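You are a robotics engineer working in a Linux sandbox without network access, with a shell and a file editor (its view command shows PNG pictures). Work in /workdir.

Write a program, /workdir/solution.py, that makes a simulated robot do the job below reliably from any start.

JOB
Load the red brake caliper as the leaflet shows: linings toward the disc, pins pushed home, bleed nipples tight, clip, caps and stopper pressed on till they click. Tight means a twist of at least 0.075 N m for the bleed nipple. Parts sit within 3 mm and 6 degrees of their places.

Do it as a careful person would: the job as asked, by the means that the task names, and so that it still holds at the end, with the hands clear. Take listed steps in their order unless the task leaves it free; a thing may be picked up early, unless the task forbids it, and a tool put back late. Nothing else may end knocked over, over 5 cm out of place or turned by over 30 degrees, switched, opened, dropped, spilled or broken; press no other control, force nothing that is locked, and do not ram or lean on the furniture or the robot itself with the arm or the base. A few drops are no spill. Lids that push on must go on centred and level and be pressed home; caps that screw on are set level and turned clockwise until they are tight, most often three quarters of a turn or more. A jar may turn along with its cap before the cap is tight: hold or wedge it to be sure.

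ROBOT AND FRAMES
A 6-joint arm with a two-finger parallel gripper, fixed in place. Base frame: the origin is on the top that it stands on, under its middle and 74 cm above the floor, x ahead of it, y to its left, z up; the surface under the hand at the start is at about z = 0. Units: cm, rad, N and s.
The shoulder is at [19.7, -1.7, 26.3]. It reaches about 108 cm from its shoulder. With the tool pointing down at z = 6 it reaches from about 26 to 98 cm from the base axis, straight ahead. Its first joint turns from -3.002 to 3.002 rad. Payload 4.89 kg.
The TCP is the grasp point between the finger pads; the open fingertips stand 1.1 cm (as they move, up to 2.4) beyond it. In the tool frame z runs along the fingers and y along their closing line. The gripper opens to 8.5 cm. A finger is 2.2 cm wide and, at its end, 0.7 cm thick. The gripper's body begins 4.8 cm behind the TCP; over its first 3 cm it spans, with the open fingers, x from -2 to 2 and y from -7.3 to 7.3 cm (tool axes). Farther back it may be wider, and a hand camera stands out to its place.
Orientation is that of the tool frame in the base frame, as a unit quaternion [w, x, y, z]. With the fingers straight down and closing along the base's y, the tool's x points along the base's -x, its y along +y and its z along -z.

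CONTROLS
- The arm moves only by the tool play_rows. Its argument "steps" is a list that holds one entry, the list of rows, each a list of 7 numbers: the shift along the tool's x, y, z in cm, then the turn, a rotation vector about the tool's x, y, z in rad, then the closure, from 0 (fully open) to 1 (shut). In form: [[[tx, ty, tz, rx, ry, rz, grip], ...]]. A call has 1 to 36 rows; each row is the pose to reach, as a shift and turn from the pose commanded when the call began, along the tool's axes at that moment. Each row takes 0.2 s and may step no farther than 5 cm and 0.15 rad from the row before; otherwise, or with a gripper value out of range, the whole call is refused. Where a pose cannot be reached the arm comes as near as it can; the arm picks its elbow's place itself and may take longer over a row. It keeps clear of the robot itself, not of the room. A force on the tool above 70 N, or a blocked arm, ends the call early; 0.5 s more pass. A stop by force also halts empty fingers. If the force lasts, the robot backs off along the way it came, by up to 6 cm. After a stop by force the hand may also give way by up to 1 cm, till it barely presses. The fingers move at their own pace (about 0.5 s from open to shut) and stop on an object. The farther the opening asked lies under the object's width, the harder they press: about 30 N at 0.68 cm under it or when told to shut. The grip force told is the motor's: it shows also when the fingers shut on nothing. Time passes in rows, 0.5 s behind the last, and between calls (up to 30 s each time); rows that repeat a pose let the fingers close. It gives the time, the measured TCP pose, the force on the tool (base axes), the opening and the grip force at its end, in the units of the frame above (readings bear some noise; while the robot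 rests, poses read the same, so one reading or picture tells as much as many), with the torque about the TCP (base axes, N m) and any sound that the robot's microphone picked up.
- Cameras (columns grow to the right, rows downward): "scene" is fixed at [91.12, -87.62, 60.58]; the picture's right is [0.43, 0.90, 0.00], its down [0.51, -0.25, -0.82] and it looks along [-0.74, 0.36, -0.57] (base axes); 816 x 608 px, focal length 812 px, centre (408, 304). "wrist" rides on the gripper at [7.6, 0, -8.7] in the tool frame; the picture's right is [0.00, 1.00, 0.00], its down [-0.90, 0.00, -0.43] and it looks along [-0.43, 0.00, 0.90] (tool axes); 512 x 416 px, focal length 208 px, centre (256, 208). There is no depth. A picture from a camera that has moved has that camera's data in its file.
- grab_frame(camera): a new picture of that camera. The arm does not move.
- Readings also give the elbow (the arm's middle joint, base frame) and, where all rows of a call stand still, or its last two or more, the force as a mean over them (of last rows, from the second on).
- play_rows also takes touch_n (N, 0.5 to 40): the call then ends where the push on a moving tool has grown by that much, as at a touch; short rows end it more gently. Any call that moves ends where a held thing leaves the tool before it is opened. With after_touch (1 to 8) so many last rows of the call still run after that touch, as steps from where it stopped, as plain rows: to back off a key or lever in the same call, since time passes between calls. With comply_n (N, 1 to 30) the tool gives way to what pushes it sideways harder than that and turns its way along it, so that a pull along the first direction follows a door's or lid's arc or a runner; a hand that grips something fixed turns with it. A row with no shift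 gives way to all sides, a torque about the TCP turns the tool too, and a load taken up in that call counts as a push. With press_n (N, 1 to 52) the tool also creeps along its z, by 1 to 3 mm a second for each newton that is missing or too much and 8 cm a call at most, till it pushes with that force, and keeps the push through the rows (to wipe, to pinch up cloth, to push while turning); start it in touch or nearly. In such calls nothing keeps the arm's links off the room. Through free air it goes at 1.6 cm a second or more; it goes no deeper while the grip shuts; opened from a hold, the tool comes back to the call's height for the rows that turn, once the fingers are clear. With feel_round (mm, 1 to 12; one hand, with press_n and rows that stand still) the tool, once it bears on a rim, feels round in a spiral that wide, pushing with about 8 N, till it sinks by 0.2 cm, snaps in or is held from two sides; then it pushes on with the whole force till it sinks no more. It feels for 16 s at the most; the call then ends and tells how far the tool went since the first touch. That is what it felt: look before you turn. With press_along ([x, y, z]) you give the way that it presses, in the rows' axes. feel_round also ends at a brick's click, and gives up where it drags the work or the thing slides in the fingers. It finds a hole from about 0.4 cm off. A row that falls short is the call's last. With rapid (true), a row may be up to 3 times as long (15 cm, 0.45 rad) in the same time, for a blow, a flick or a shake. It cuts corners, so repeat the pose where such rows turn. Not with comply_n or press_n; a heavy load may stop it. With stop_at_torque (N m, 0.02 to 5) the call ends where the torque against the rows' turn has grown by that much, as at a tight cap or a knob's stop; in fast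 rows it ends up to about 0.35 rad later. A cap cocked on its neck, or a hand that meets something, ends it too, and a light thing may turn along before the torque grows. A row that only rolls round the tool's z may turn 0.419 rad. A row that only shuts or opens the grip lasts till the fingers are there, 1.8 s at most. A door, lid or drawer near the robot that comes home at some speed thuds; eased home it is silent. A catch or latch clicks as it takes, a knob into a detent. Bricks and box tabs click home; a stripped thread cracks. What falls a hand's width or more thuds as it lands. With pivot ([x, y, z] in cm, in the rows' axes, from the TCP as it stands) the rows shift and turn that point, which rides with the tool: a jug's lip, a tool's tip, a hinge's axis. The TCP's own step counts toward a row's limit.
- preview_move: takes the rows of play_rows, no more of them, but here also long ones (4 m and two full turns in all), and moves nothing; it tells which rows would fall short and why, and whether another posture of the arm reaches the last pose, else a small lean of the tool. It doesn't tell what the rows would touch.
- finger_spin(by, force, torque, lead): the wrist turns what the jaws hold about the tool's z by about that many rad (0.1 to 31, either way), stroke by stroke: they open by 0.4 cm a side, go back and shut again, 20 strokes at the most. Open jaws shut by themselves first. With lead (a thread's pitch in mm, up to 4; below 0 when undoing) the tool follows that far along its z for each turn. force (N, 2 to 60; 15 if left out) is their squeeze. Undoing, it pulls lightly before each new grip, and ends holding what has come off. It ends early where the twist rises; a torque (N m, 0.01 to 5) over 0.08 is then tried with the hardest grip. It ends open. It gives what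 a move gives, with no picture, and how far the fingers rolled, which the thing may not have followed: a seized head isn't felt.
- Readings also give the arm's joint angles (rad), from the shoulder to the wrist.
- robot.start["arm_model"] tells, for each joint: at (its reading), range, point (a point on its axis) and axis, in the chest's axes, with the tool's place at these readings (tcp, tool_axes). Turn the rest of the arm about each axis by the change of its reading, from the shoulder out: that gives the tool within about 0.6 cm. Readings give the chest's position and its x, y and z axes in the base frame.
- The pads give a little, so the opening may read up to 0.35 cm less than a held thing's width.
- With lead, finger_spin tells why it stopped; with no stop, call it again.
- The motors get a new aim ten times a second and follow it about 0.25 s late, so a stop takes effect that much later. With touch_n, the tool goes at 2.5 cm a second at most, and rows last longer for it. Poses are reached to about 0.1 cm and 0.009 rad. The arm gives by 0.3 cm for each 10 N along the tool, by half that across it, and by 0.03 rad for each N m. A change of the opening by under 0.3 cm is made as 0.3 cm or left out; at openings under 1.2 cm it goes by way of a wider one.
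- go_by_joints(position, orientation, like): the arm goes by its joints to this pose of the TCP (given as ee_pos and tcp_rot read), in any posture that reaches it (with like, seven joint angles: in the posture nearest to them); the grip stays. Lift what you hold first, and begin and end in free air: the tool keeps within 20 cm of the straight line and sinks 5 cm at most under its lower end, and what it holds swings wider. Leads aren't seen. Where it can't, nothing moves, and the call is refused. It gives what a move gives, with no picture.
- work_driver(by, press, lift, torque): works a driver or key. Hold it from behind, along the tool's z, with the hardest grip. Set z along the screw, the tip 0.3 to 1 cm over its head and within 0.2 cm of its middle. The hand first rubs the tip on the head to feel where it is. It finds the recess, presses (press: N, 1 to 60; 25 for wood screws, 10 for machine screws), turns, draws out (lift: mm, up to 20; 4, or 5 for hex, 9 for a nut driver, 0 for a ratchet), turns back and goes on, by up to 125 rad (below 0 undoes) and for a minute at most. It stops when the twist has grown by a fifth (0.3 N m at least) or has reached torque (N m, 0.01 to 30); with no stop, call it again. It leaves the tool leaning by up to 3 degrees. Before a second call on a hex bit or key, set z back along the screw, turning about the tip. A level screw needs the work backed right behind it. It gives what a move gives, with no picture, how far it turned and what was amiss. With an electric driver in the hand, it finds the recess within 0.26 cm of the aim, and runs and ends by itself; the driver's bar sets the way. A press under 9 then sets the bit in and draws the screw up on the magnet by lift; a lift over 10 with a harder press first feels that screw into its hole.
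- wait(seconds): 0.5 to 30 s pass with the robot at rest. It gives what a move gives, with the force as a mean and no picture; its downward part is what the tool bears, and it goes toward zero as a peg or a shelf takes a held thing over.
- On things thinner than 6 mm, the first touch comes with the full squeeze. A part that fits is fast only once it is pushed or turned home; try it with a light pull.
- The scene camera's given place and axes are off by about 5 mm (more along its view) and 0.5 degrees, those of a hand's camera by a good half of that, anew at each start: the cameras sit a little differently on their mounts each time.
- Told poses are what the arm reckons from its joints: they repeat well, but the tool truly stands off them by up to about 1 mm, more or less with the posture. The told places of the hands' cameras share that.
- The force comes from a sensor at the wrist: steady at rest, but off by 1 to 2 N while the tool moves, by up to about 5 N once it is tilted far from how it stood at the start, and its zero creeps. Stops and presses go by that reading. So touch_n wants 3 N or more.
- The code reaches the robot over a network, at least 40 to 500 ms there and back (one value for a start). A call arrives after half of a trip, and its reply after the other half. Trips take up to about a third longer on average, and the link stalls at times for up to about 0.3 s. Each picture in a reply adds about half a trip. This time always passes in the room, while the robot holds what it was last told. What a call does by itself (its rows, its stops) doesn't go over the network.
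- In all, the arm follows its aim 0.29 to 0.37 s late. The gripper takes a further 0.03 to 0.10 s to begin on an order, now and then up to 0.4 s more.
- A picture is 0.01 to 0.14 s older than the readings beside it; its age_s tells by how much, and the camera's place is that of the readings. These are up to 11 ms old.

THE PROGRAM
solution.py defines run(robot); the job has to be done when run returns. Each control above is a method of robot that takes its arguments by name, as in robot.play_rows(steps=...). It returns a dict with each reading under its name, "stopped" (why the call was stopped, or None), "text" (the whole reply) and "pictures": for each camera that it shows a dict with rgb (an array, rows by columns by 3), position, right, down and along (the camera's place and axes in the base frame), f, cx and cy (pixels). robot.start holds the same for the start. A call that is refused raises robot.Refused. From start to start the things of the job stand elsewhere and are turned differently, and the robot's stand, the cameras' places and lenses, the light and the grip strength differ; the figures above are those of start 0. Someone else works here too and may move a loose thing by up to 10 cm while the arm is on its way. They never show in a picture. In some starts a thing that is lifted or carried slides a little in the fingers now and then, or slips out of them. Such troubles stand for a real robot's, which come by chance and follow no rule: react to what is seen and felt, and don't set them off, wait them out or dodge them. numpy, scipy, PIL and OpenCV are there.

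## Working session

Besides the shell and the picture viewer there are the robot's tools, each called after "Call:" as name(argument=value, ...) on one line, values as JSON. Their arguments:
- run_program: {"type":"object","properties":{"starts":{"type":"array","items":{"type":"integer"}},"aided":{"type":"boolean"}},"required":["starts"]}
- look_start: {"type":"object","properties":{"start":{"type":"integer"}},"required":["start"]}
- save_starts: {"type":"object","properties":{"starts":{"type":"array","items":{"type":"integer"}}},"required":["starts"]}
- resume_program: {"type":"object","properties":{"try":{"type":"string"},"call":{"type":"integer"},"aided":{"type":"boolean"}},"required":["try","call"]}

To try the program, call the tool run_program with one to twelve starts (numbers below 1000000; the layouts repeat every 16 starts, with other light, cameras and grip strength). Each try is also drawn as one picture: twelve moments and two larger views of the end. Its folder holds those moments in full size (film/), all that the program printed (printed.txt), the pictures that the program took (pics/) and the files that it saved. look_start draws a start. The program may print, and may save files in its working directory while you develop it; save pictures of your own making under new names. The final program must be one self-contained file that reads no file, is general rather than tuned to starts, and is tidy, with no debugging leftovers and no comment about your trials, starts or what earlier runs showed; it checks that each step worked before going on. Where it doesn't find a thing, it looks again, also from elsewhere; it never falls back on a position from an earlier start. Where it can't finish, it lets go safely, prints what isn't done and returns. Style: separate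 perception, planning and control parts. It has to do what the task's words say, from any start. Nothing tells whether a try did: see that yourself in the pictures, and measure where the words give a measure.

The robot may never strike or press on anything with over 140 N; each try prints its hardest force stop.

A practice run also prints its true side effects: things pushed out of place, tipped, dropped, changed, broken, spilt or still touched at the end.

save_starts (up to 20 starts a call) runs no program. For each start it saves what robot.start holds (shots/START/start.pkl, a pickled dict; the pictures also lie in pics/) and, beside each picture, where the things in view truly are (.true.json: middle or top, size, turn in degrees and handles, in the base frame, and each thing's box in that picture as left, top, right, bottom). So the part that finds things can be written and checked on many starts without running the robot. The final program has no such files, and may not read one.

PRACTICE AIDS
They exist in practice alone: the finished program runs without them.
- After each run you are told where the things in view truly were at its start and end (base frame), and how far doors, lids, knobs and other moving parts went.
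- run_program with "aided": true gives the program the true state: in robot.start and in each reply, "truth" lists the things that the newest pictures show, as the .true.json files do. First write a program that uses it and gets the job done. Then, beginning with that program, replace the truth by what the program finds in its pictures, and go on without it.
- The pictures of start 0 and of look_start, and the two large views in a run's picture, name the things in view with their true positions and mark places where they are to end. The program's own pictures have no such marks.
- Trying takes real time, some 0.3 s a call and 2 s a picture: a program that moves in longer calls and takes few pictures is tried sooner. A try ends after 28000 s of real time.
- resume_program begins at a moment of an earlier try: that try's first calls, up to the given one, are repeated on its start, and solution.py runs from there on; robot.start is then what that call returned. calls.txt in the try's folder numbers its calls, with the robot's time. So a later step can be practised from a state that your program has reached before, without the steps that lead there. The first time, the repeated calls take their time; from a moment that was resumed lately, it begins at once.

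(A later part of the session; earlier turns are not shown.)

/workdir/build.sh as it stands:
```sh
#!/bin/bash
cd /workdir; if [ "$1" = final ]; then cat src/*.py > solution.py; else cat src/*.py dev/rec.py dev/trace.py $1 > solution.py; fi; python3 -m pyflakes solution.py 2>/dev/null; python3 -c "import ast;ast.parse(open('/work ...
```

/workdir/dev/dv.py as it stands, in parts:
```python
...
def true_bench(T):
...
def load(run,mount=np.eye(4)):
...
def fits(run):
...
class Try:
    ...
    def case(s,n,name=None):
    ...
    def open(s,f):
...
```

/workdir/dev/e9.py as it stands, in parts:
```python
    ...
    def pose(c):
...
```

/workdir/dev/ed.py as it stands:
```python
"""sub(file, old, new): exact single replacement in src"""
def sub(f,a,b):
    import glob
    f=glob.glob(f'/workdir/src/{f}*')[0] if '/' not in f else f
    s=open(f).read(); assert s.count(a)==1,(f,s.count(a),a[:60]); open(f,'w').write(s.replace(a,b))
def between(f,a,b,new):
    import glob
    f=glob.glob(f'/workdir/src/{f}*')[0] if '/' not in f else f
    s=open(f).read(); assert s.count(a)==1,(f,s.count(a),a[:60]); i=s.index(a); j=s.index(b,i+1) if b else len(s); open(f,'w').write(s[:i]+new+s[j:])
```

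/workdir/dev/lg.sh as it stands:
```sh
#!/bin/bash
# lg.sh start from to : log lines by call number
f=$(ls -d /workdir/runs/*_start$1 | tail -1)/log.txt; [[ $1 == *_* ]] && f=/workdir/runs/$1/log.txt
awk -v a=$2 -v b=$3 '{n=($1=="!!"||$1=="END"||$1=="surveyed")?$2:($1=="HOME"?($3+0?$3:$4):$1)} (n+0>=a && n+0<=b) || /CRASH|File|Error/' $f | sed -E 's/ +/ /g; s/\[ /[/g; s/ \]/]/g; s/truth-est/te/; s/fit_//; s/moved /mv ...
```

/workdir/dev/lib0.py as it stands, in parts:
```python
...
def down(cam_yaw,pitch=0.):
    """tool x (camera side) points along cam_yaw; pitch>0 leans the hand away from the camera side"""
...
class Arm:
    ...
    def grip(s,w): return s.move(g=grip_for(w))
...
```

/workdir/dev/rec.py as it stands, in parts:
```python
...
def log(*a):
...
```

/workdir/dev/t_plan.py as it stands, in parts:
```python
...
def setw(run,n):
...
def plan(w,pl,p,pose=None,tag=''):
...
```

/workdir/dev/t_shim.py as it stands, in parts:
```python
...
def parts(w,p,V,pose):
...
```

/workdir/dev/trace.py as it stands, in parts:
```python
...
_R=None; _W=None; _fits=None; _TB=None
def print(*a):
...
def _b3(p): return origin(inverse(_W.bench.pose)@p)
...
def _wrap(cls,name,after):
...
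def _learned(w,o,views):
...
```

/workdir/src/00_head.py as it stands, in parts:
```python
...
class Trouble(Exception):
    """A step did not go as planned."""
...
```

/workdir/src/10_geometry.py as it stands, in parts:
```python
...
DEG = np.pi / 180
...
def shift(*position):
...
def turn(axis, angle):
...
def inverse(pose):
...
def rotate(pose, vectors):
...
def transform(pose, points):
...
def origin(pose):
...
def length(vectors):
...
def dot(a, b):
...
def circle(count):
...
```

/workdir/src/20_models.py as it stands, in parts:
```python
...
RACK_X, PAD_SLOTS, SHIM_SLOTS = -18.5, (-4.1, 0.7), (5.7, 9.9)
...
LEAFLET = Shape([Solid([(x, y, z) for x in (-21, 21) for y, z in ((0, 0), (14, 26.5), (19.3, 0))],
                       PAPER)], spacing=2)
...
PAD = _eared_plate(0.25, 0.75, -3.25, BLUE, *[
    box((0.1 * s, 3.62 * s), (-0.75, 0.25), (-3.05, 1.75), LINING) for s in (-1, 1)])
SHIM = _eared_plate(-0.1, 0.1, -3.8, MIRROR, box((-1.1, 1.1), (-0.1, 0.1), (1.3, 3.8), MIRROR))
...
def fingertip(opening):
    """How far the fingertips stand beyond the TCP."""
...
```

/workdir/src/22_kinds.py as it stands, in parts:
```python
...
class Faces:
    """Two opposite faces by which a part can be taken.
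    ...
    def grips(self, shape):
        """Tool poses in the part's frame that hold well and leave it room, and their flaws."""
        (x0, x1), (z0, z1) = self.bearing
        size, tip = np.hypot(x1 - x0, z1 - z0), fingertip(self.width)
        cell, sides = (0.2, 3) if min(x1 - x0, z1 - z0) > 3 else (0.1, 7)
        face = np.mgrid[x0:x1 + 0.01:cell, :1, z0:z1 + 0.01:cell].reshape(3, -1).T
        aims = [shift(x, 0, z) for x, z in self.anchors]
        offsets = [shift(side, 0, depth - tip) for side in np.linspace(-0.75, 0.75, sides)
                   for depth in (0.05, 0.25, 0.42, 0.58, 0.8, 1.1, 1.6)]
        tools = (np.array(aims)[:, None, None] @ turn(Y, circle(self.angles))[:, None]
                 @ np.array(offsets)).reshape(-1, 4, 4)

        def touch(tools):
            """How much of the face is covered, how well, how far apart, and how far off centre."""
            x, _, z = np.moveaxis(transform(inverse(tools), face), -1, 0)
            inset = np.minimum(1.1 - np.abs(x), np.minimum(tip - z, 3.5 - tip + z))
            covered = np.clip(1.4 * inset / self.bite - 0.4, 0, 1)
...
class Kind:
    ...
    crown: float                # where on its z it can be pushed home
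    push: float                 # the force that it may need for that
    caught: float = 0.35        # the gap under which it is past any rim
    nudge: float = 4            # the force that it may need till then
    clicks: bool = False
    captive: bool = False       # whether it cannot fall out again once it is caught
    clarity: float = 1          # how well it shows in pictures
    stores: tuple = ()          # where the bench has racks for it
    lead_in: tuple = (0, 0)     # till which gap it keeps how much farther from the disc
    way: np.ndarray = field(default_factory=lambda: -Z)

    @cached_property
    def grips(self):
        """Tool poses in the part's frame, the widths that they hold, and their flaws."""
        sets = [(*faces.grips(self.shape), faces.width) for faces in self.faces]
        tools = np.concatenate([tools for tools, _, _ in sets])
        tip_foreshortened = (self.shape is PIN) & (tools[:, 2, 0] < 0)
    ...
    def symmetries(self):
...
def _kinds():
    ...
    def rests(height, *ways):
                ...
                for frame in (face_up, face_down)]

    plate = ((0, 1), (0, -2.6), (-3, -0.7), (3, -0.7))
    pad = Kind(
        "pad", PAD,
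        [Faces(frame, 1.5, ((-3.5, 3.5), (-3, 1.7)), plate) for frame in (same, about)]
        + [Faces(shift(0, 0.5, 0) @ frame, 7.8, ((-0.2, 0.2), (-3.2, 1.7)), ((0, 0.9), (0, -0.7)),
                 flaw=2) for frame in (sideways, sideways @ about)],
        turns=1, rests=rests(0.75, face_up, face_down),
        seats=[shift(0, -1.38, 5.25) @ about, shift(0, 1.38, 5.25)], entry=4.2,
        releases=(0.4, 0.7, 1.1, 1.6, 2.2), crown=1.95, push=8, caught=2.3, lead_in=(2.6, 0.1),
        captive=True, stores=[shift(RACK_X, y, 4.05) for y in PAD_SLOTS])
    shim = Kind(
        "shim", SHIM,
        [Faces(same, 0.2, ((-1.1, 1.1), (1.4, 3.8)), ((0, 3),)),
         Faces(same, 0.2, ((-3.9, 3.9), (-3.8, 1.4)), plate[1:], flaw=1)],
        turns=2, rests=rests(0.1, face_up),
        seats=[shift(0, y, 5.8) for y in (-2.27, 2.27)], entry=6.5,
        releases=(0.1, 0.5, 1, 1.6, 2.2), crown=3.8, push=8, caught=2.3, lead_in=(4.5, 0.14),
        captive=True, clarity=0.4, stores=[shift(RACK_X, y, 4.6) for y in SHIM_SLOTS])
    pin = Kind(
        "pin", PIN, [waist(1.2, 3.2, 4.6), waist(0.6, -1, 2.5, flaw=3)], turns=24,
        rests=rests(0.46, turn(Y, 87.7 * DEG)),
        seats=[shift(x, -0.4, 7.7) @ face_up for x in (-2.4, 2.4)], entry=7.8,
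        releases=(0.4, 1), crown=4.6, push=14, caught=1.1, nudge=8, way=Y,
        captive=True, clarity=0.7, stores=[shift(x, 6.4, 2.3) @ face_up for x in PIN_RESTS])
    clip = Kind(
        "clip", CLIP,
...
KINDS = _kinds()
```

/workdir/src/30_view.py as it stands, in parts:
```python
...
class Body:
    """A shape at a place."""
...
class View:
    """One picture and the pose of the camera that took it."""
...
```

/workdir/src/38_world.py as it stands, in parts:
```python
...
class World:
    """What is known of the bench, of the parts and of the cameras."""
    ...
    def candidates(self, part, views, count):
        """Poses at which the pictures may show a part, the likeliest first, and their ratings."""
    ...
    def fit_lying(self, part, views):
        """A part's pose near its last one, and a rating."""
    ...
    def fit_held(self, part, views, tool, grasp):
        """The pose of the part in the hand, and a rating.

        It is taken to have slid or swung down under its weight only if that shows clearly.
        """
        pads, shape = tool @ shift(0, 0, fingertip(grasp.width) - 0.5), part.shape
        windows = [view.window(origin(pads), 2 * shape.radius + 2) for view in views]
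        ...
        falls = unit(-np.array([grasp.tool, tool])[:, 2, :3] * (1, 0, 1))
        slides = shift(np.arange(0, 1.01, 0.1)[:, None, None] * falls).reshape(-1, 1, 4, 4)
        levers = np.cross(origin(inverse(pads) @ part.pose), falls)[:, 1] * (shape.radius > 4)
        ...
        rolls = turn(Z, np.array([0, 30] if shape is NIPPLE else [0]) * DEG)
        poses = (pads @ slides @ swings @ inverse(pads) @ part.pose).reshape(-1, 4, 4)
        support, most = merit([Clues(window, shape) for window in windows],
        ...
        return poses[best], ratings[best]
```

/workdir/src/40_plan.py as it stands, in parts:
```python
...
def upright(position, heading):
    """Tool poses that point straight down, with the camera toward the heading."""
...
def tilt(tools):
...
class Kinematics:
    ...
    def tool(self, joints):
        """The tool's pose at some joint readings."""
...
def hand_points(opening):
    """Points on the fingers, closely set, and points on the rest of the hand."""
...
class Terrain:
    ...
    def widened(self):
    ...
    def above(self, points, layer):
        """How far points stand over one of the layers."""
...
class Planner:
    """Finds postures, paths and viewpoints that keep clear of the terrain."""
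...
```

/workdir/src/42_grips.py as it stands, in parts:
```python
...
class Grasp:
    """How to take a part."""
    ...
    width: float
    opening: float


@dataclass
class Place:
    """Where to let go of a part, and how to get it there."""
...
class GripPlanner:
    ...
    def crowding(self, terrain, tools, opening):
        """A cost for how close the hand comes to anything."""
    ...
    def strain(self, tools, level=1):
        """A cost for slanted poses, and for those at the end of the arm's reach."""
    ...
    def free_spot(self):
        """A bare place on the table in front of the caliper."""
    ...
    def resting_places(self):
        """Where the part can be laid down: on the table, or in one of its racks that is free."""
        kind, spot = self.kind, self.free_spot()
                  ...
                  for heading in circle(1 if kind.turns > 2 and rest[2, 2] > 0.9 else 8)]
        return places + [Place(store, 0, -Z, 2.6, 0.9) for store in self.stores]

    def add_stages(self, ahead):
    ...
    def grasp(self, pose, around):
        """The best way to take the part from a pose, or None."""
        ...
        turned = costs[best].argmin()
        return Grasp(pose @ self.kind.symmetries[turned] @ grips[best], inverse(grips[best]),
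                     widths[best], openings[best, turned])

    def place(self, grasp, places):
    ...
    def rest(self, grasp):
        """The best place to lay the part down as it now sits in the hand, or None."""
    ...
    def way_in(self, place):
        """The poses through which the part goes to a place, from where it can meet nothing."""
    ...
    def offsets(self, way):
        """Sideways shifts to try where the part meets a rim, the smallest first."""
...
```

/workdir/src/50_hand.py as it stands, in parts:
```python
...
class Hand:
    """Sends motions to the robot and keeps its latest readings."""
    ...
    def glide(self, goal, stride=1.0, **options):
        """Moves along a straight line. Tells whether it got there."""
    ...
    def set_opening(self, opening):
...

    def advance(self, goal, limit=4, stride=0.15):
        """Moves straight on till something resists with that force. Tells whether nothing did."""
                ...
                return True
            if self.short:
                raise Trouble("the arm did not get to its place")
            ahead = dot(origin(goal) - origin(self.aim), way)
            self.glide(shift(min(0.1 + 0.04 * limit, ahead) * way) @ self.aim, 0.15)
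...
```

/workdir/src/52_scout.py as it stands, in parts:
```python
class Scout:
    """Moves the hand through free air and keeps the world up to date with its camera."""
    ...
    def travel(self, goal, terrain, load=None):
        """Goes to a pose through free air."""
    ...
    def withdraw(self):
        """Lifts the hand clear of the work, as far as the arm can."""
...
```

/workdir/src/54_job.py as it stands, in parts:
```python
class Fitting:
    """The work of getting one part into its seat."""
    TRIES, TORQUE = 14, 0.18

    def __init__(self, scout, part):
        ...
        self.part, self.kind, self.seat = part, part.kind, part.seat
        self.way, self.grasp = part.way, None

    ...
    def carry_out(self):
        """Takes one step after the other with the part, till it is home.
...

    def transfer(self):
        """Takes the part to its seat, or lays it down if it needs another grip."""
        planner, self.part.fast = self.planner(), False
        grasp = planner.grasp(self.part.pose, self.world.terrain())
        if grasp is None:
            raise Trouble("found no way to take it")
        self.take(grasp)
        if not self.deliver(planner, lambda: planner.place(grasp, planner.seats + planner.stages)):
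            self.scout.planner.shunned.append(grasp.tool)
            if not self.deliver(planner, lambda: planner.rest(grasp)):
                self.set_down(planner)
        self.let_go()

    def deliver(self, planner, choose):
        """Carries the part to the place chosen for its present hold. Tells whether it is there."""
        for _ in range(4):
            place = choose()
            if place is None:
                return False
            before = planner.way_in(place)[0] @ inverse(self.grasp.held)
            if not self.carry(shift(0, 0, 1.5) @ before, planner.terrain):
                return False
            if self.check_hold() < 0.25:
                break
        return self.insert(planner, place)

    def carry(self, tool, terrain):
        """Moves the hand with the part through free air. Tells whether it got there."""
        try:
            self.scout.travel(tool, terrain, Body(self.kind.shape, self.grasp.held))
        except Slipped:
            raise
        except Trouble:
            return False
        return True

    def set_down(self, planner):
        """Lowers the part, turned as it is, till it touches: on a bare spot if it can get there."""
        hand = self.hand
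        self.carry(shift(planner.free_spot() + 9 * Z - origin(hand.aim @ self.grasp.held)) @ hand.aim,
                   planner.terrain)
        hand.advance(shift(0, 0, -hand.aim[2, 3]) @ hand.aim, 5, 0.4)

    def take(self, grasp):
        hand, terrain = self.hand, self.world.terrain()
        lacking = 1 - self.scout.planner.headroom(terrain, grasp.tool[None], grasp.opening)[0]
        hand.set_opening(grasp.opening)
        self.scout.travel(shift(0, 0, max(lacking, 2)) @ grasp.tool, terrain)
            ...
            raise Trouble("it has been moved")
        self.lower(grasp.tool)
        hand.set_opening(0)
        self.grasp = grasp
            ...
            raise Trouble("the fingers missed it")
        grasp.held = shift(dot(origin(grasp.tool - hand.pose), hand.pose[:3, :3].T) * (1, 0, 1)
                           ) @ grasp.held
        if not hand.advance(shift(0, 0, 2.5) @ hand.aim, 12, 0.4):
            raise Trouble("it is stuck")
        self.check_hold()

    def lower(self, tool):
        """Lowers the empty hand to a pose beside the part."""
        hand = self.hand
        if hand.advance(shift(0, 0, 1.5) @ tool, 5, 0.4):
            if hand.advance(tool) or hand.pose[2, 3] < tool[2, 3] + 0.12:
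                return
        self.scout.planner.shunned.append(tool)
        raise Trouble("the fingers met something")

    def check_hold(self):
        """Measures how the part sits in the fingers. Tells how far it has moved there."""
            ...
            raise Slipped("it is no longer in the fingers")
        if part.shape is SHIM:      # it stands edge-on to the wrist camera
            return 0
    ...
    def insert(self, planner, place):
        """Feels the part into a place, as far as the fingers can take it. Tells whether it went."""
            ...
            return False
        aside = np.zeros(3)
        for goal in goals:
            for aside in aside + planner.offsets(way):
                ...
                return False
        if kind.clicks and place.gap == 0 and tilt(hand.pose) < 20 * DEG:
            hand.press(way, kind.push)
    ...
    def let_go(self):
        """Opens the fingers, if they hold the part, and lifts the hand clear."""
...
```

```bash
cd /workdir/dev; cat > _t.py <<'E'
from dv import *
for run,ns,ls in (('026_start9',(34,290),()),('026_start12',(34,273,298,340,395,433),(279,290,445))):
    T=Try(run)
    for n in ns:
        w,p,V,a,o=T.case(n,'candidates'); B=inverse(w.bench.pose)
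        print(run,n,len(V),*['%s %.2f'%(origin(B@q).round(1),r) for q,r in w.candidates(p,V,*a)])
    for n in ls:
        w,p,V,a,o=T.case(n,'fit_lying'); q,r=w.fit_lying(p,V); print(n,origin(B@q),r)
E
python3 _t.py; python3 t_find.py | cut -d'|' -f4
```

```text
026_start9 34 16 [22.7 -4.4  2.3] 0.44
026_start9 290 4 [22.8 -4.3  2.3] 0.41
026_start12 34 16 [-8.9  6.5  0.9] 0.33
026_start12 273 4 [-42.1 -25.8   1.3] 0.18 [ 6.  -4.3 10.2] 0.12
026_start12 298 4 [-8.9  6.5  0.8] 0.27
026_start12 340 12 [-8.9  6.5  0.9] 0.36
026_start12 395 4
026_start12 433 4 [ 1.4  0.3 11.2] 0.21
279 [-2.775 -6.636  1.639] 0.059630879637194066
290 [-2.919 -6.683  1.755] 0.03853243431486939
445 [-1.569 -6.744  2.647] 0.07081918777849706
  cap 0.52* 0.48* -0.00 -0.03 -0.07 14.6s
  cap 0.52* 0.47* 0.20 0.00 -0.13 13.5s
  cap 0.55* 0.50* 0.03 0.00 0.00 14.9s
  cap 0.68* 0.67* 0.00 -0.08 -0.08 14.4s
  cap 0.56* 0.47* 0.00 0.00 0.00 12.8s
  cap 0.60* 0.59* 0.00 -0.03 -0.07 15.3s
  cap 0.58* 0.37* 0.02 0.00 -0.16 14.7s
  cap 0.61* 0.58* -0.07 -0.10 -0.14 13.3s
  cap 0.65* 0.38* 0.12 0.05 -0.01 15.3s
  cap 0.49* 0.38* 0.30 0.10 0.00 12.4s
  cap 0.54* 0.44* 0.01 0.00 0.00 15.9s
  cap 0.56* 0.48* 0.04 0.02 0.00 12.9s
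  cap 0.49* 0.40* 0.00 0.00 0.00 14.2s
  cap 0.56* 0.48* 0.00 -0.03 -0.11 13.4s
  cap 0.59* 0.52* 0.00 0.00 -0.11 14.6s
  cap 0.49* 0.48* 0.00 -0.03 -0.36 13.0s
```

```bash
cd /workdir; dev/lg.sh 021_start13 100 200 170 | head -24; cat dev/calls.py; sed -n 150,175p runs/021_start13/calls.txt | cut -c1-100
```

```text
 104 blocked 0.55 before [0.01 1.37 9.58] F[-0.1 -0.2 0.6] w0.00
 107 press [0. 1.43 9.57] clicks 0
 108 poke [0. 1.38 9.62] True gap 0.00
HOME pad 109 t=241 gap 0.00
 116 lying shim [-18.5 5.71 4.61] z [-0. 0. 1.] r=0.4 mv0.01 0deg te [0.01 -0.01 -0.01] t0
 116 grasp [-18.51 5.72 9.62] tilt 0 w0.2 o1.3 
 124 place [0. -2.27 5.9] gap 0.1 tilt 0 w0.21
!! 125 shim: it slipped out of the fingers
 134 lying shim [-21.33 5.14 6.02] z [0.95 0.12 0.28] r=0.25 mv9.19 179deg te [2.84 4.76 -1.42] t0
 134 grasp [-17.83 5.57 8.03] tilt 29 w0.2 o1.3 
!! 137 shim: it has been moved
 145 lying shim [-25.91 1.08 0.74] z [-0.07 -1. 0.] r=0.64 mv8.09 120deg te [0.02 -0.08 -0.14] t90
 145 grasp None 
!! 145 shim: found no way to take it
 151 lying shim [-25.92 1.05 0.75] z [-0.07 -1. 0.] r=0.63 mv0.02 180deg te [0.03 -0.05 -0.15] t90
 151 grasp None 
!! 151 shim: found no way to take it
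 157 lying shim [-25.92 1.05 0.73] z [-0.07 -1. -0.] r=0.64 mv0.02 0deg te [0.03 -0.05 -0.13] t90
 157 grasp None 
!! 157 shim: found no way to take it
 163 lying shim [-25.93 1.04 0.75] z [-0.07 -1. -0.] r=0.64 mv0.02 0deg te [0.04 -0.04 -0.15] t90
 163 grasp None 
!! 163 shim: found no way to take it
 169 lying shim [-25.92 1.05 0.75] z [-0.07 -1. 0.] r=0.63 mv0.02 0deg te [0.03 -0.05 -0.15] t90
from dv import *
run=sys.argv[1]; run=run if 'start' in run else sorted(glob.glob(f'/workdir/runs/*_start{run}'))[-1].split('/')[-1]
R=records(run); B=fits(run)[0][2]['bench']; a,b=int(sys.argv[2]),int(sys.argv[3]); prev=None
np.set_printoptions(precision=2)
for n,(name,k,o) in enumerate(R):
    if isinstance(o,str): print(n,'refused',o) if a<=n<=b else 0; continue
    if 'ee_pos' not in o: continue
    P=tool_pose(o)
    if a<=n<=b:
        r=np.array(k['steps'][0]) if 'steps' in k else np.zeros((1,7))
        print(n,len(r),k.get('touch_n',''),'cmd',rotate(inverse(B)@prev,r[-1,:3]),'%.1f'%(length(r[-1,3:6])/DEG),'got',origin(inverse(B)@P)-origin(inverse(B)@prev),'%.1f'%(length(untwist(inverse(prev)@P)[3:])/DEG),'at',origin(inverse(B)@P),'F',rotate(inverse(B),np.array(o['ft_force'])).round(1),'w',o['opening'],(o['stopped'] or '')[:int(sys.argv[4]) if len(sys.argv)>4 else 45],o.get('heard',''))
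    prev=P
150 319.0 s play_rows
151 319.3 s grab_frame
152 322.1 s play_rows
153 322.3 s grab_frame
154 324.6 s play_rows
155 324.9 s grab_frame
156 326.8 s play_rows
157 327.1 s grab_frame
158 330.0 s play_rows
159 330.3 s grab_frame
160 332.2 s play_rows
161 332.5 s grab_frame
162 334.8 s play_rows
163 335.1 s grab_frame
164 337.8 s play_rows
165 338.1 s grab_frame
166 340.5 s play_rows
167 340.8 s grab_frame
168 342.7 s play_rows
169 343.0 s grab_frame
170 345.8 s play_rows
171 346.1 s grab_frame
172 348.2 s play_rows
173 348.5 s grab_frame
174 350.9 s play_rows
175 351.2 s grab_framels: cannot access '/workdir/runs/*_start021_start13': No such file or directory
```

```bash
cd /workdir; dev/lg.sh 41 55 290 150 | grep -v blocked | head -30; dev/lg.sh 41 55 290 150 | grep blocked | sed -n '1,4p;30,33p'; cd dev; python3 vf.py 41:68 13:145 5:168
```

```text
 60 place [0. -1.38 5.65] gap 0.4 tilt 0 w1.48
!! 61 pad: it slipped out of the fingers
 70 lying pad [-8.02 -3.11 3.94] z [0.04 -0.02 1.] r=0.52 mv5.40 17deg te [0.01 0.04 -0.14] t2
 70 grasp [-7.84 -7.38 4.92] tilt 16 w1.5 o2.9 stages
 79 held pad [-7.98 -3.08 6.42] z [0.04 -0.02 1.] r=-0.24 mv0.00 0deg te [-0.1 -0.06 -2.02] t2
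 79 place [-18.5 -4.1 4.05] gap None tilt 15 w1.48
 82 held pad [-18.54 -4.14 8.15] z [0. -0. 1.] r=-0.31 mv0.00 0deg te [-0.22 0.22 -2.05] t2
 235 place [-18.5 -4.1 4.05] gap None tilt 15 w1.48
 238 held pad [-18.71 -4.34 8.17] z [0. 0.01 1.] r=-0.32 mv0.00 0deg te [-0.19 0.13 -1.97] t1
 254 lying pad [-5.39 -15.26 3.31] z [-0. -0.03 1.] r=0.66 mv0.19 2deg te [-0.07 0.02 -0.11] t2
 254 grasp [-5.4 -15.35 6.71] tilt 2 w1.5 o2.9 
 263 place [0. -1.38 5.65] gap 0.4 tilt 0 w1.52
 283 press [0.02 -1.37 9.58] clicks 0
 284 poke [0. -1.38 9.62] True gap 0.00
HOME pad 285 t=453 gap 0.00
 87 blocked 2.03 before [-22.79 -4.13 7.12] F[1. -1.1 2.3] w1.48
 94 blocked 1.96 before [-22.78 -4.06 7.05] F[3.6 1.4 1.8] w1.48
 99 blocked 1.96 before [-22.68 -4.08 7.05] F[3.1 0.5 2.3] w1.48
 104 blocked 1.95 before [-22.69 -4.16 7.04] F[0.8 -0.3 1.7] w1.48
 241 blocked 1.18 before [-23.01 -4.31 8.82] F[0.4 0.3 0.5] w1.48
 245 blocked 6.32 before [-9.49 -15.17 6.24] F[0.2 0.9 2.4] w1.48
 280 blocked 0.57 before [0.02 -1.38 9.59] F[0.4 -0.6 1.5] w0.00
```

View /workdir/tmp/v.png

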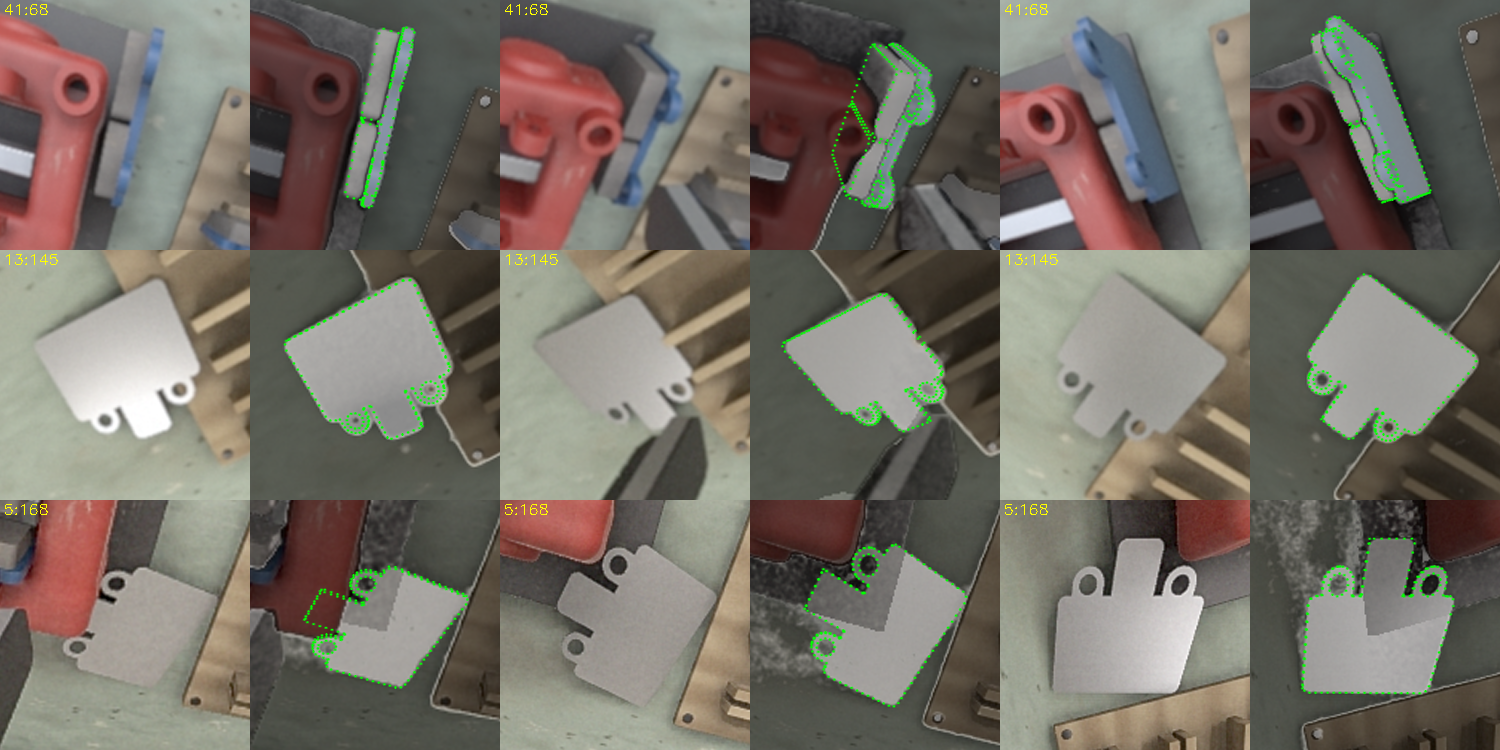

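```bash
cd /workdir/dev; cat > _t.py <<'E'
from dv import *
import collections
NM={'pad':'caliper pad','shim':'pad shim','pin':'pad pin','clip':'spring clip','bleed nipple':'bleed nipple','cap':'dust cap','stopper':'port stopper'}
S=collections.defaultdict(list); names=[k.name for k in KINDS for _ in k.seats]
for d in sorted(glob.glob('/workdir/runs/026_*')):
    run=d.split('/')[-1]; T=Try(run); TB=true_bench(T.R[0][2]['truth'])
    for name,n,st,ip,ids,a,o in T.F:
        if name!='fit_held': continue
        c=[t['centre'] for i in ids for t in T.R[i][2].get('truth') or [] if t['name']==NM[names[ip]]]
        if not c: continue
        e=length(transform(inverse(TB),np.array(c))-origin(inverse(st['bench'])@o[0])).min()
        S[names[ip]].append((round(float(o[1]),2),round(float(e),2),run[9:]+':%d'%n))
for k,v in S.items():
    v.sort(); print(k,len(v),'low',v[:7],'\n   err',sorted(v,key=lambda x:-x[1])[:5])
E
python3 _t.py
```

```text
pad 52 low [(-0.32, 1.98, '41:238'), (-0.31, 2.07, '41:82'), (-0.24, 2.03, '41:79'), (-0.01, 0.12, '41:267'), (0.01, 0.15, '41:301'), (0.02, 0.09, '41:304'), (0.03, 0.22, '41:60')] 
   err [(-0.31, 2.07, '41:82'), (-0.24, 2.03, '41:79'), (-0.32, 1.98, '41:238'), (0.47, 0.37, '6:53'), (0.03, 0.22, '41:60')]
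pin 44 low [(0.09, 0.04, '12:200'), (0.15, 0.04, '14:233'), (0.15, 0.11, '1:193'), (0.17, 0.09, '14:196'), (0.17, 0.14, '1:230'), (0.2, 0.03, '15:231'), (0.21, 0.03, '4:246')] 
   err [(0.29, 0.28, '15:234'), (0.17, 0.14, '1:230'), (0.23, 0.14, '41:412'), (0.32, 0.13, '14:199'), (0.3, 0.12, '1:196')]
clip 23 low [(0.08, 0.05, '1:269'), (0.13, 0.07, '15:304'), (0.2, 0.11, '14:272'), (0.22, 0.07, '11:271'), (0.22, 0.13, '9:309'), (0.23, 0.06, '4:322'), (0.24, 0.12, '12:480')] 
   err [(0.22, 0.13, '9:309'), (0.24, 0.12, '12:480'), (0.41, 0.12, '41:486'), (0.2, 0.11, '14:272'), (0.32, 0.11, '0:266')]
bleed nipple 77 low [(-0.2, 0.2, '1:330'), (-0.15, 0.24, '11:490'), (-0.14, 0.11, '15:339'), (-0.1, 0.13, '41:548'), (-0.09, 0.08, '64:305'), (-0.09, 0.16, '9:436'), (-0.08, 0.07, '15:388')] 
   err [(0.28, 0.57, '4:380'), (0.3, 0.57, '4:382'), (-0.15, 0.24, '11:490'), (-0.2, 0.2, '1:330'), (0.2, 0.2, '12:590')]
cap 44 low [(-0.47, 0.11, '15:433'), (-0.45, 0.17, '12:662'), (-0.44, 0.11, '14:465'), (-0.44, 0.14, '4:691'), (-0.41, 0.14, '14:462'), (-0.41, 0.15, '4:642'), (-0.41, 0.18, '4:621')] 
   err [(0.03, 0.24, '1:457'), (-0.33, 0.23, '1:481'), (-0.25, 0.23, '15:486'), (-0.11, 0.23, '1:424'), (-0.2, 0.21, '1:422')]
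stopper 35 low [(-0.2, 0.17, '9:576'), (-0.16, 0.06, '15:559'), (-0.05, 0.05, '6:538'), (-0.05, 0.15, '12:775'), (-0.01, 0.09, '1:527'), (-0.01, 0.1, '6:540'), (0.0, 0.07, '9:578')] 
   err [(0.1, 0.24, '1:551'), (0.24, 0.24, '1:549'), (0.19, 0.18, '14:520'), (-0.2, 0.17, '9:576'), (0.08, 0.16, '1:529')]
```

```bash
cd /workdir/dev; cat > _e.py <<'E'
from ed import *
# kinds
sub('22','for depth in (0.05, 0.25,','for depth in (0.02, 0.25,')
sub('22','turns=1, rests=rests(0.75, face_up, face_down),','turns=1, rests=rests(0.75, face_up, face_down) + rests(3.25, same),')
sub('22','''plate[1:], flaw=1)],''','''plate[1:], flaw=1),
         Faces(sideways, 7.8, ((-0.1, 0.1), (-3.5, 1.1)), ((0, -0.6), (0, -2)), flaw=3, bite=0.15),
         Faces(face_up, 7.6, ((-1, 1), (-0.1, 0.1)), flaw=4, bite=0.15)],''')
sub('22','''stores=[shift(RACK_X, y, 4.6) for y in SHIM_SLOTS])''','''stores=[shift(RACK_X, y, 4.6) for y in SHIM_SLOTS],
        perches=[shift(RACK_X, -1.7, 2.6) @ turn(Z, heading) @ face_up for heading in circle(4)])''')
sub('22','''    lead_in: tuple''','''    perches: tuple = ()         # where it can lie on a rack with its edges standing out
    lead_in: tuple''')
sub('38','''shift(np.arange(0, 1.01, 0.1)[:, None, None] * falls).reshape(-1, 1, 4, 4)''','''shift(np.arange(0, 2.5 if shape is PAD else 1.01, 0.1)[:, None, None] * falls)''')
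sub('38','(pads @ slides @ swings','(pads @ slides.reshape(-1, 1, 4, 4) @ swings')
# grips
sub('42','''    opening: float
''','''    opening: float
    grazing: bool               # whether the fingertips have to feel for the top that it lies on
''')
sub('42','''        return places + [Place(store, 0, -Z, 2.6, 0.9) for store in self.stores]
''','''        places += [Place(self.terrain.bench @ shift(0, 0, fall) @ perch, 3 * fall, -Z, 1.2, 1.1)
                   for perch in kind.perches for fall in (0, 0.5)]
        return places + [Place(store, 0, -Z, 2.6, 0.9) for store in self.stores]
''')
sub('42','''on the table, or in one of its racks that is free."""''','''on the table, or on or in one of its racks."""''')
sub('42','''        return Grasp(pose @ self.kind.symmetries[turned] @ grips[best], inverse(grips[best]),
                     widths[best], openings[best, turned])
''','''        tool, width = pose @ self.kind.symmetries[turned] @ grips[best], widths[best]
        clearance = self.terrain.above(transform(tool, hand_points(width)[0]), self.terrain.height)
        return Grasp(tool, inverse(grips[best]), width, openings[best, turned],
                     self.kind.shape is SHIM and width > 1 and clearance.min() < 0.2)

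    def drag(self, pose, around):
        """A pose with the shut fingertips on top of the part, and a pull toward more room."""
        terrain, feet = self.terrain, transform(pose, self.kind.shape.feet)
        room = -terrain.room(feet[:, 2].min() + 0.35)
        pulls = rotate(terrain.bench @ turn(Z, circle(24)), X) * (2.5 + 0.3 * self.kind.shape.radius)
        steps = np.linspace(0, 1, 6)[:, None, None] * pulls
        rooms = (terrain.above(feet + steps[:, :, None], room) - feet[:, 2]).clip(0, 3)
        pull = pulls[np.argmax(rooms[-1].min(1) + rooms[-1].mean(1) - 9 * (rooms == 0).mean((0, 2))
                               - 0.1 * length(origin(pose) + pulls - self.free_spot()))]
        top = origin(pose) - terrain.above(origin(pose), around.widened[1]) * Z
        leans = np.r_[turn(X, np.array([0, 20, -20, 40, -40]) * DEG), turn(Y, np.array([20, -20]) * DEG)]
        spots = [shift(-x, -y, -fingertip(0)) for x in (0, -0.8, 0.8) for y in (0, -0.4, 0.4)]
        tools = (upright(top, circle(12))[:, None, None] @ leans[:, None] @ spots).reshape(-1, 4, 4)
        costs = (self.strain(tools, 0.2) + length(origin(tools @ shift(0, 0, fingertip(0))) - top)
                 + np.max([self.crowding(terrain, shift(share * pull - 0.2 * Z) @ tools, 0)
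                           for share in (0, 0.5, 1)], 0))
        if costs.min() == np.inf:
            raise Trouble("found no way to take it")
        return tools[costs.argmin()], pull
''')
# hand
sub('50','''            if self.short:
                raise Trouble("the arm did not get to its place")
''','''            if self.short or "blocked" in str(self.stopped):
                self.glide(shift(-0.5 * way) @ self.aim)
                raise Trouble("the arm did not get to its place")
''')
sub('50','''    def advance(self''','''    def sideways_push(self, way):
        return length(np.cross(self.unloaded - self.force, way))

    def advance(self''')
# job
between('54','''    def transfer(self):''','''    def carry(self''','''    def transfer(self):
        """Takes the part to its seat, or lays it down if it needs another grip."""
        planner, part, around = self.planner(), self.part, self.world.terrain()
        grasp, part.fast = planner.grasp(part.pose, around), False
        if grasp is None or self.fumbles > 1:
            self.fumbles = 0
            self.drag(*planner.drag(part.pose, around))
        else:
            self.take(grasp)
            if not self.deliver(planner, lambda: planner.place(grasp, planner.seats + planner.stages)):
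                self.scout.planner.shunned.append(grasp.tool)
                if not any(self.deliver(planner, lambda: planner.rest(grasp)) for _ in range(2)):
                    self.set_down(planner)
        self.let_go()

    def drag(self, tool, pull):
        """Draws the part under the fingertips to where the fingers can get round it."""
        hand = self.hand
        hand.set_opening(0)
        self.scout.travel(shift(0, 0, 3) @ tool, self.world.terrain())
        self.scout.planner.shunned.append(tool)
        if hand.advance(shift(0, 0, -0.5) @ tool):
            raise Trouble("it has been moved")
        hand.glide(shift(0, 0, -0.2) @ hand.aim)
        hand.glide(shift(pull) @ hand.aim, 0.3, touch_n=20)
        self.part.pose = shift(0.7 * pull) @ self.part.pose

    def deliver(self, planner, choose):
        """Carries the part to the place chosen for its present hold. Tells whether it is there."""
        for _ in range(4):
            place = choose()
            if place is None:
                return False
            before = planner.way_in(place)[0] @ inverse(self.grasp.held)
            if not self.carry(shift(0, 0, 1.5) @ before, planner.terrain):
                return False
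            if self.check_hold() < 0.25:
                break
        if self.insert(planner, place):
            return True
        if place.gap is None:
            self.scout.planner.shunned.append(place.pose @ inverse(self.grasp.held))
        return False

''')
sub('54','self.way, self.grasp = part.way, None','self.way, self.grasp, self.fumbles = part.way, None, 0')
sub('54','TRIES, TORQUE = 14, 0.18','TRIES, TORQUE = 20, 0.18')
between('54','''        self.lower(grasp.tool)
        hand.set_opening(0)''','''        grasp.held = shift(dot''','''        self.fumbles += 1
        self.lower(grasp.tool)
        if grasp.grazing:
            self.graze(grasp)
        hand.set_opening(0)
        self.grasp = grasp
        if not max(grasp.width - 0.55, 0.08) < hand.opening < grasp.width + 0.35:
            self.scout.planner.shunned.append(grasp.tool)
            self.part.misses.append(grasp.width)
            raise Trouble("the fingers missed it")
''')
sub('54','''            raise Trouble("it is stuck")
        self.check_hold()
''','''            raise Trouble("it is stuck")
        self.check_hold()
        self.fumbles = 0

    def graze(self, grasp):
        """Sets the hand so high that its fingertips, which advance as they shut, just touch down."""
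        hand, advance = self.hand, fingertip(grasp.width) - fingertip(grasp.opening)
        hand.advance(shift(0, 0, -advance - 0.4) @ grasp.tool, 3, 0.08)
        hand.glide(shift(0, 0, advance * np.cos(tilt(hand.aim))) @ hand.aim)
''')
between('54','''        hand = self.hand
        if hand.advance(shift(0, 0, 1.5) @ tool, 5, 0.4):''','''    def check_hold''','''        hand = self.hand
        with suppress(Trouble):
            if hand.advance(shift(0, 0, 1.5) @ tool, 5, 0.4):
                if hand.advance(tool) or hand.pose[2, 3] < tool[2, 3] + 0.12:
                    return
        self.scout.planner.shunned.append(tool)
        raise Trouble("the hand met something")

''')
sub('54','''if part.shape is SHIM:      # it stands edge-on to the wrist camera''','''if part.shape is SHIM and grasp.width < 1:      # it stands edge-on to the wrist camera''')
between('54','''        aside = np.zeros(3)
''','''        if kind.clicks and place.gap == 0''','''        aside, snug = np.zeros(3), place.gap is None or not kind.captive
        for goal in goals:
            for aside in aside + planner.offsets(way):
                last = hand.aim
                hand.glide(shift(aside - dot(origin(goal - last), way) * way) @ goal, 0.15)
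                if snug and hand.sideways_push(way) > 7:
                    hand.glide(shift(0.25 * way) @ last, 0.15)
                    break
                free = hand.advance(shift(aside) @ goal, kind.nudge)
                if free or dot(origin(goals[-1] - hand.pose), way) < place.caught:
                    break
                hand.glide(shift(-0.25 * way) @ hand.aim)
            else:
                hand.advance(shift(aside) @ before, 12, 0.4)
                return False
''')
E
python3 _e.py; cat > _t.py <<'E'
from t_plan import *
t0=time.time()
for k in KINDS: print(k.name,[(w,(k.grips[1]==w).sum()) for w in np.unique(k.grips[1])],'%.1f'%(time.time()-t0))
for run,n in (('021_start13',145),('026_start5',168),('026_start11',369)):
    T,w,p,pl=setw(run,n); pose=w.fit_lying(p,T.case(n,'fit_lying')[2])[0]; G,g=plan(w,pl,p,pose,run); B=w.bench.pose
    t,pull=G.drag(p.pose,w.terrain()); print('drag',origin(inverse(B)@t@shift(0,0,fingertip(0))),tilt(t)/DEG,rotate(inverse(B),pull), g and g.grazing)
    if p.shape is SHIM:
        for h in (0,50,100):
            G,g=plan(w,pl,p,B@shift(-10,-14,0)@turn(Z,h*DEG)@p.kind.rests[0]); print(g and g.grazing)
        for q in p.kind.perches: plan(w,pl,p,B@q)
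E
python3 _t.py
```

```text
pad [(np.float64(1.5), np.int64(3650)), (np.float64(7.8), np.int64(4480))] 2.6
shim [(np.float64(0.2), np.int64(2238)), (np.float64(7.6), np.int64(1130)), (np.float64(7.8), np.int64(2282))] 4.5
pin [(np.float64(0.6), np.int64(864)), (np.float64(1.2), np.int64(959))] 4.9
clip [(np.float64(1.8), np.int64(1237)), (np.float64(6.2), np.int64(1176))] 6.1
bleed nipple [(np.float64(0.66), np.int64(28)), (np.float64(0.95), np.int64(80)), (np.float64(1.6), np.int64(986)), (np.float64(2.95), np.int64(84))] 6.7
cap [(np.float64(1.4), np.int64(1092)), (np.float64(1.45), np.int64(98))] 7.1
stopper [(np.float64(0.96), np.int64(14)), (np.float64(1.7), np.int64(1092)), (np.float64(2.3), np.int64(98))] 7.5
021_start13 shim [-25.9   1.1   0.7] tilt 8 w7.6 flaw 4.2 grip [ 0.06  0.24 -0.  ] -> ([-18.5, -1.7, 3.1], None, 'tilt 15') 6s
drag [-25.912   1.077   0.852] 0.0 [-4.082  0.    -0.   ] False
 shim [-10.  -14.    0.1] tilt 0 w7.8 flaw 4.6 grip [ 0.    0.02 -0.1 ] -> ([-18.5, -1.7, 2.6], None, 'tilt 0') 6s
True
 shim [-10.  -14.    0.1] tilt 0 w7.8 flaw 4.6 grip [ 0.    0.02 -0.1 ] -> ([-18.5, -1.7, 2.6], None, 'tilt 0') 6s
True
 shim [-10.  -14.    0.1] tilt 0 w7.8 flaw 4.6 grip [ 0.    0.02 -0.1 ] -> ([-18.5, -1.7, 2.6], None, 'tilt 0') 6s
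True
 shim [-18.5  -1.7   2.6] tilt 45 w7.8 flaw 3.1 grip [-0.   -0.74 -0.99] -> ([-18.5, 5.7, 4.6], None, 'tilt 45') 7s
 shim [-18.5  -1.7   2.6] tilt 0 w7.8 flaw 4.6 grip [ 0.    0.02 -0.1 ] -> ([-18.5, -1.7, 2.6], None, 'tilt 0') 6s
 shim [-18.5  -1.7   2.6] tilt 45 w7.8 flaw 5.8 grip [-0.   -0.35 -2.71] -> ([-18.5, 5.7, 4.6], None, 'tilt 45') 7s
 shim [-18.5  -1.7   2.6] tilt 0 w7.8 flaw 4.6 grip [ 0.    0.02 -0.1 ] -> ([-18.5, -1.7, 2.6], None, 'tilt 0') 7s
026_start5 shim [-8.7  7.7  0.9] tilt 10 w7.8 flaw 3.2 grip [ 0.    0.25 -0.35] -> ([-18.5, -1.7, 2.6], None, 'tilt 0') 7s
drag [-8.663  7.696  0.98 ] 0.0 [ 1.057  3.943 -0.   ] True
 shim [-10.  -14.    0.1] tilt 0 w7.8 flaw 4.6 grip [ 0.    0.02 -0.1 ] -> ([-18.5, -1.7, 2.6], None, 'tilt 0') 8s
True
 shim [-10.  -14.    0.1] tilt 0 w7.8 flaw 4.6 grip [ 0.    0.02 -0.1 ] -> ([-18.5, -1.7, 2.6], None, 'tilt 0') 7s
True
 shim [-10.  -14.    0.1] tilt 0 w7.6 flaw 5.5 grip [ 0.   -0.02  0.  ] -> ([-18.5, -1.7, 2.6], None, 'tilt 0') 6s
True
 shim [-18.5  -1.7   2.6] tilt 45 w7.8 flaw 3.1 grip [-0.   -0.74 -0.99] -> ([-18.5, 5.7, 4.6], None, 'tilt 45') 7s
 shim [-18.5  -1.7   2.6] tilt 0 w7.8 flaw 4.6 grip [ 0.    0.02 -0.1 ] -> ([-18.5, -1.7, 2.6], None, 'tilt 0') 7s
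 shim [-18.5  -1.7   2.6] tilt 45 w7.8 flaw 3.2 grip [ 0.    0.92 -0.81] -> ([-18.5, 5.7, 4.6], None, 'tilt 45') 8s
 shim [-18.5  -1.7   2.6] tilt 0 w7.8 flaw 4.6 grip [ 0.    0.02 -0.1 ] -> ([-18.5, -1.7, 2.6], None, 'tilt 0') 7s
026_start11 bleed nipple None
drag [2.636 7.482 1.972] 20.00000000000001 [ 0.769  2.871 -0.   ] None
```

```bash
cd /workdir; cat > dev/resume.py <<'E'

def _load(p):
    f=open(p,'rb'); out=[]
    while True:
        try: out.append(_pk.load(f))
        except (EOFError,_pk.UnpicklingError): return out
def _resume(robot):
    global _W,_TB
    run,n=open('/workdir/tmp/resume.txt').read().split()[:2]; n=int(n)
    st=_pk.load(open(f'/workdir/runs/{run}/rec.pkl','rb'))[2]; F=_load(f'/workdir/runs/{run}/fits.pkl')
    f=[f for f in F if f[1]<=n][-1]; s=f[2]
    sc=Scout(Hand(robot),Planner(st)); w=sc.world=World(s['bench']); w.leaflet=Body(LEAFLET,s['leaf']); w.mount,w.table=s['mount'],s['table']
    w.overview=View(st['pictures']['scene'],mount=s['scene'][0],table=s['scene'][1])
    for p,q in zip(w.parts,s['parts']): p.pose=q
    if f[0]=='fit_lying': w.parts[f[3]].pose=f[6][0]
    t=_R.start; _R.start=st; _learned(w,0,[]); _R.start=t
    _job(sc,f[3])
def _job(sc,i):
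    for p in sc.world.parts[i:i+int((open('/workdir/tmp/resume.txt').read().split()+[1])[2])]:
        try: Fitting(sc,p).carry_out()
        except Trouble as e: print('GAVE UP',e)
    sc.withdraw()
_run=_resume
E
cat >> dev/trace.py <<'E'
_wrap(GripPlanner,'drag',lambda p,o,*a:log(' ',_R.n,'DRAG',_b3(o[0]),'tilt %.0f'%(tilt(o[0])/DEG),rotate(inverse(_W.bench.pose),o[1])))
_wrap(Fitting,'graze',lambda f,o,g:log(' ',_R.n,'graze %.2f'%(f.hand.pose[2,3]-g.tool[2,3])))
_wrap(Fitting,'set_down',lambda f,o,p:log(' ',_R.n,'SET_DOWN'))
E
sed -n 160,168p runs/026_start5/calls.txt; echo "026_start5 169 1" > tmp/resume.txt; ./build.sh dev/resume.py; sed -n 168,170p runs/026_start5/calls.txt
```

```text
160 298.2 s play_rows
161 299.3 s play_rows
162 300.8 s play_rows
163 302.3 s play_rows
164 302.4 s grab_frame
165 304.1 s play_rows
166 304.1 s grab_frame
167 306.7 s play_rows
168 306.7 s grab_frame
168 306.7 s grab_frame
169 309.5 s play_rows
170 309.5 s grab_frame
```

Call:
resume_program(try="026_start5", call=169, aided=true)

```text
start 5: the program ran to its end; ended at 578 s after 179 calls; force stops 0; side effects: none; picture: runs/027_start5/film.png
truly, at the start (base frame, cm): caliper pad middle [45.2, -68.7, 4.0], turned 135.0 degrees; pad shim middle [38.2, -75.7, 4.6], turned 135.0 degrees; pad pin middle [11.5, -49.9, 2.3], turned 135.0 degrees; caliper pad middle [41.8, -72.1, 4.0], turned 135.0 degrees; pad shim middle [35.3, -78.6, 4.6], turned 135.0 degrees; pad pin middle [14.0, -52.4, 2.3], turned 135.0 degrees; spring clip middle [35.8, -46.7, 0.9], turned 172.0 degrees; bleed nipple middle [42.7, -61.2, 0.7], turned -61.0 degrees; bleed nipple middle [32.1, -51.0, 1.3], turned 25.0 degrees; dust cap middle [20.2, -67.6, 0.8], turned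 76.0 degrees; dust cap middle [9.6, -63.2, 0.8], turned -78.0 degrees; port stopper middle [3.0, -52.1, 0.8], turned -108.0 degrees; caliper leaflet middle [7.5, -80.9, 13.3], turned 136.0 degrees; base gasket middle [-6.7, -36.3, 1.9], turned 135.0 degrees; thick washer middle [-0.5, -31.5, 2.0], turned 135.0 degrees; thick washer middle [-3.0, -28.9, 2.0], turned 135.0 degrees
truly, at the end (base frame, cm): caliper pad middle [30.1, -57.5, 5.2], turned -45.0 degrees; pad shim middle [30.8, -56.9, 5.8], turned -45.0 degrees; pad pin middle [11.5, -49.9, 2.3], turned 135.0 degrees; caliper pad middle [28.3, -59.6, 5.2], turned 135.0 degrees; pad shim middle [27.5, -60.2, 5.8], turned -45.0 degrees; pad pin middle [14.0, -52.4, 2.3], turned 135.0 degrees; spring clip middle [35.8, -46.7, 0.9], turned 172.0 degrees; bleed nipple middle [42.7, -61.2, 0.7], turned -61.0 degrees; bleed nipple middle [32.1, -51.0, 1.3], turned 25.0 degrees; dust cap middle [20.2, -67.6, 0.8], turned 76.0 degrees; dust cap middle [9.6, -63.2, 0.8], turned -78.0 degrees; port stopper middle [3.0, -52.1, 0.8], turned -108.0 degrees; caliper leaflet middle [7.5, -80.9, 13.3], turned 136.0 degrees
```

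```bash
cd /workdir; dev/lg.sh 027_start5 0 400 150 | head -70
```

```text
bench [29.16 -58.58 0.06] agree 0.00 0 mount [-0.16 -0.22 -0.79 0. -0. -0.01]
 6 lying shim [-8.66 7.68 0.85] z [0.95 -0.25 0.17] r=0.64 mv0.02 0deg te [-0.06 -0.01 -0.05] t80
 6 grasp [-9.18 7.82 1.91] tilt 10 w7.8 o8.5 stages
 13 graze -0.40
 17 place [-18.5 -1.7 2.6] gap None tilt 0 w7.79
 26 blocked 0.22 before [-18.51 -1.18 3.64] F[0.1 0.2 1.2] w7.79
 35 lying shim [-18.57 -1.61 2.82] z [0. -1. 0.01] r=0.76 mv0.25 180deg te [0.02 0.02 -0.12] t90
 35 grasp [-18.57 -1.39 2.84] tilt 45 w7.8 o8.5 stages
 44 place [-18.5 5.7 4.6] gap None tilt 45 w7.79
 48 held shim [-18.51 6.19 8.66] z [0. -0.06 1.] r=0.34 mv0.45 4deg te [-0.04 -0.29 0.04] t0
 48 place [-18.5 5.7 4.6] gap None tilt 41 w7.79
 56 blocked 1.69 before [-18.55 5.26 6.1] F[0.3 -0.2 2.2] w7.79
 61 blocked 1.72 before [-18.5 5.39 6.13] F[0.3 -0.1 2.6] w7.79
 66 blocked 1.71 before [-18.45 5.33 6.12] F[0.2 -0.3 2.1] w7.79
 71 blocked 1.70 before [-18.43 5.2 6.11] F[-0.4 -0.6 2.5] w7.79
 76 blocked 1.70 before [-18.53 5.14 6.11] F[0.5 -0.1 1.9] w7.79
 81 blocked 1.69 before [-18.65 5.17 6.1] F[0.7 -0.4 2.2] w7.79
 86 blocked 1.70 before [-18.62 5.36 6.11] F[0.5 -0.4 2.1] w7.79
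 91 blocked 1.70 before [-18.57 5.57 6.11] F[0. -0.4 2.4] w7.79
 96 blocked 1.70 before [-18.36 5.52 6.11] F[0.3 -0.6 2.1] w7.79
 101 blocked 1.70 before [-18.3 5.39 6.11] F[0. -0.2 2.] w7.79
 106 blocked 1.70 before [-18.31 5.23 6.11] F[-0.2 -0.1 2.3] w7.79
 111 blocked 1.72 before [-18.36 5.09 6.13] F[0. -0.1 2.5] w7.79
 116 blocked 1.68 before [-18.53 5.04 6.09] F[0.4 -0.4 2.3] w7.79
 121 blocked 1.72 before [-18.65 5.08 6.13] F[0. -0.4 2.1] w7.79
 126 blocked 1.71 before [-18.77 5.24 6.12] F[0.8 -0.2 1.7] w7.79
 131 blocked 1.70 before [-18.75 5.39 6.11] F[0.5 -0.2 2.] w7.79
 136 blocked 1.70 before [-18.7 5.57 6.11] F[0. -0.8 2.3] w7.79
 141 blocked 0.37 before [-18.55 5.73 4.76] F[0. -1.1 2.4] w7.79
 150 lying shim [-18.57 5.97 4.64] z [0.01 0.09 1.] r=0.24 mv0.39 5deg te [-0.05 0.01 -0.04] t5
 150 grasp [-18.62 6.44 9.85] tilt 15 w0.2 o1.6 
 158 place [0. 2.27 5.9] gap 0.1 tilt 15 w0.21
 173 blocked 0.56 before [-0.05 2.31 11.98] F[-0.1 0. 1.5] w0.00
 176 press [-0.04 2.38 11.95] clicks 0
 177 poke [-0. 2.27 12.02] True gap 0.00
HOME shim 178 t=577 gap 0.00
END 179 t=578 cpu 23 rss 210ls: cannot access '/workdir/runs/*_start027_start5': No such file or directory
```

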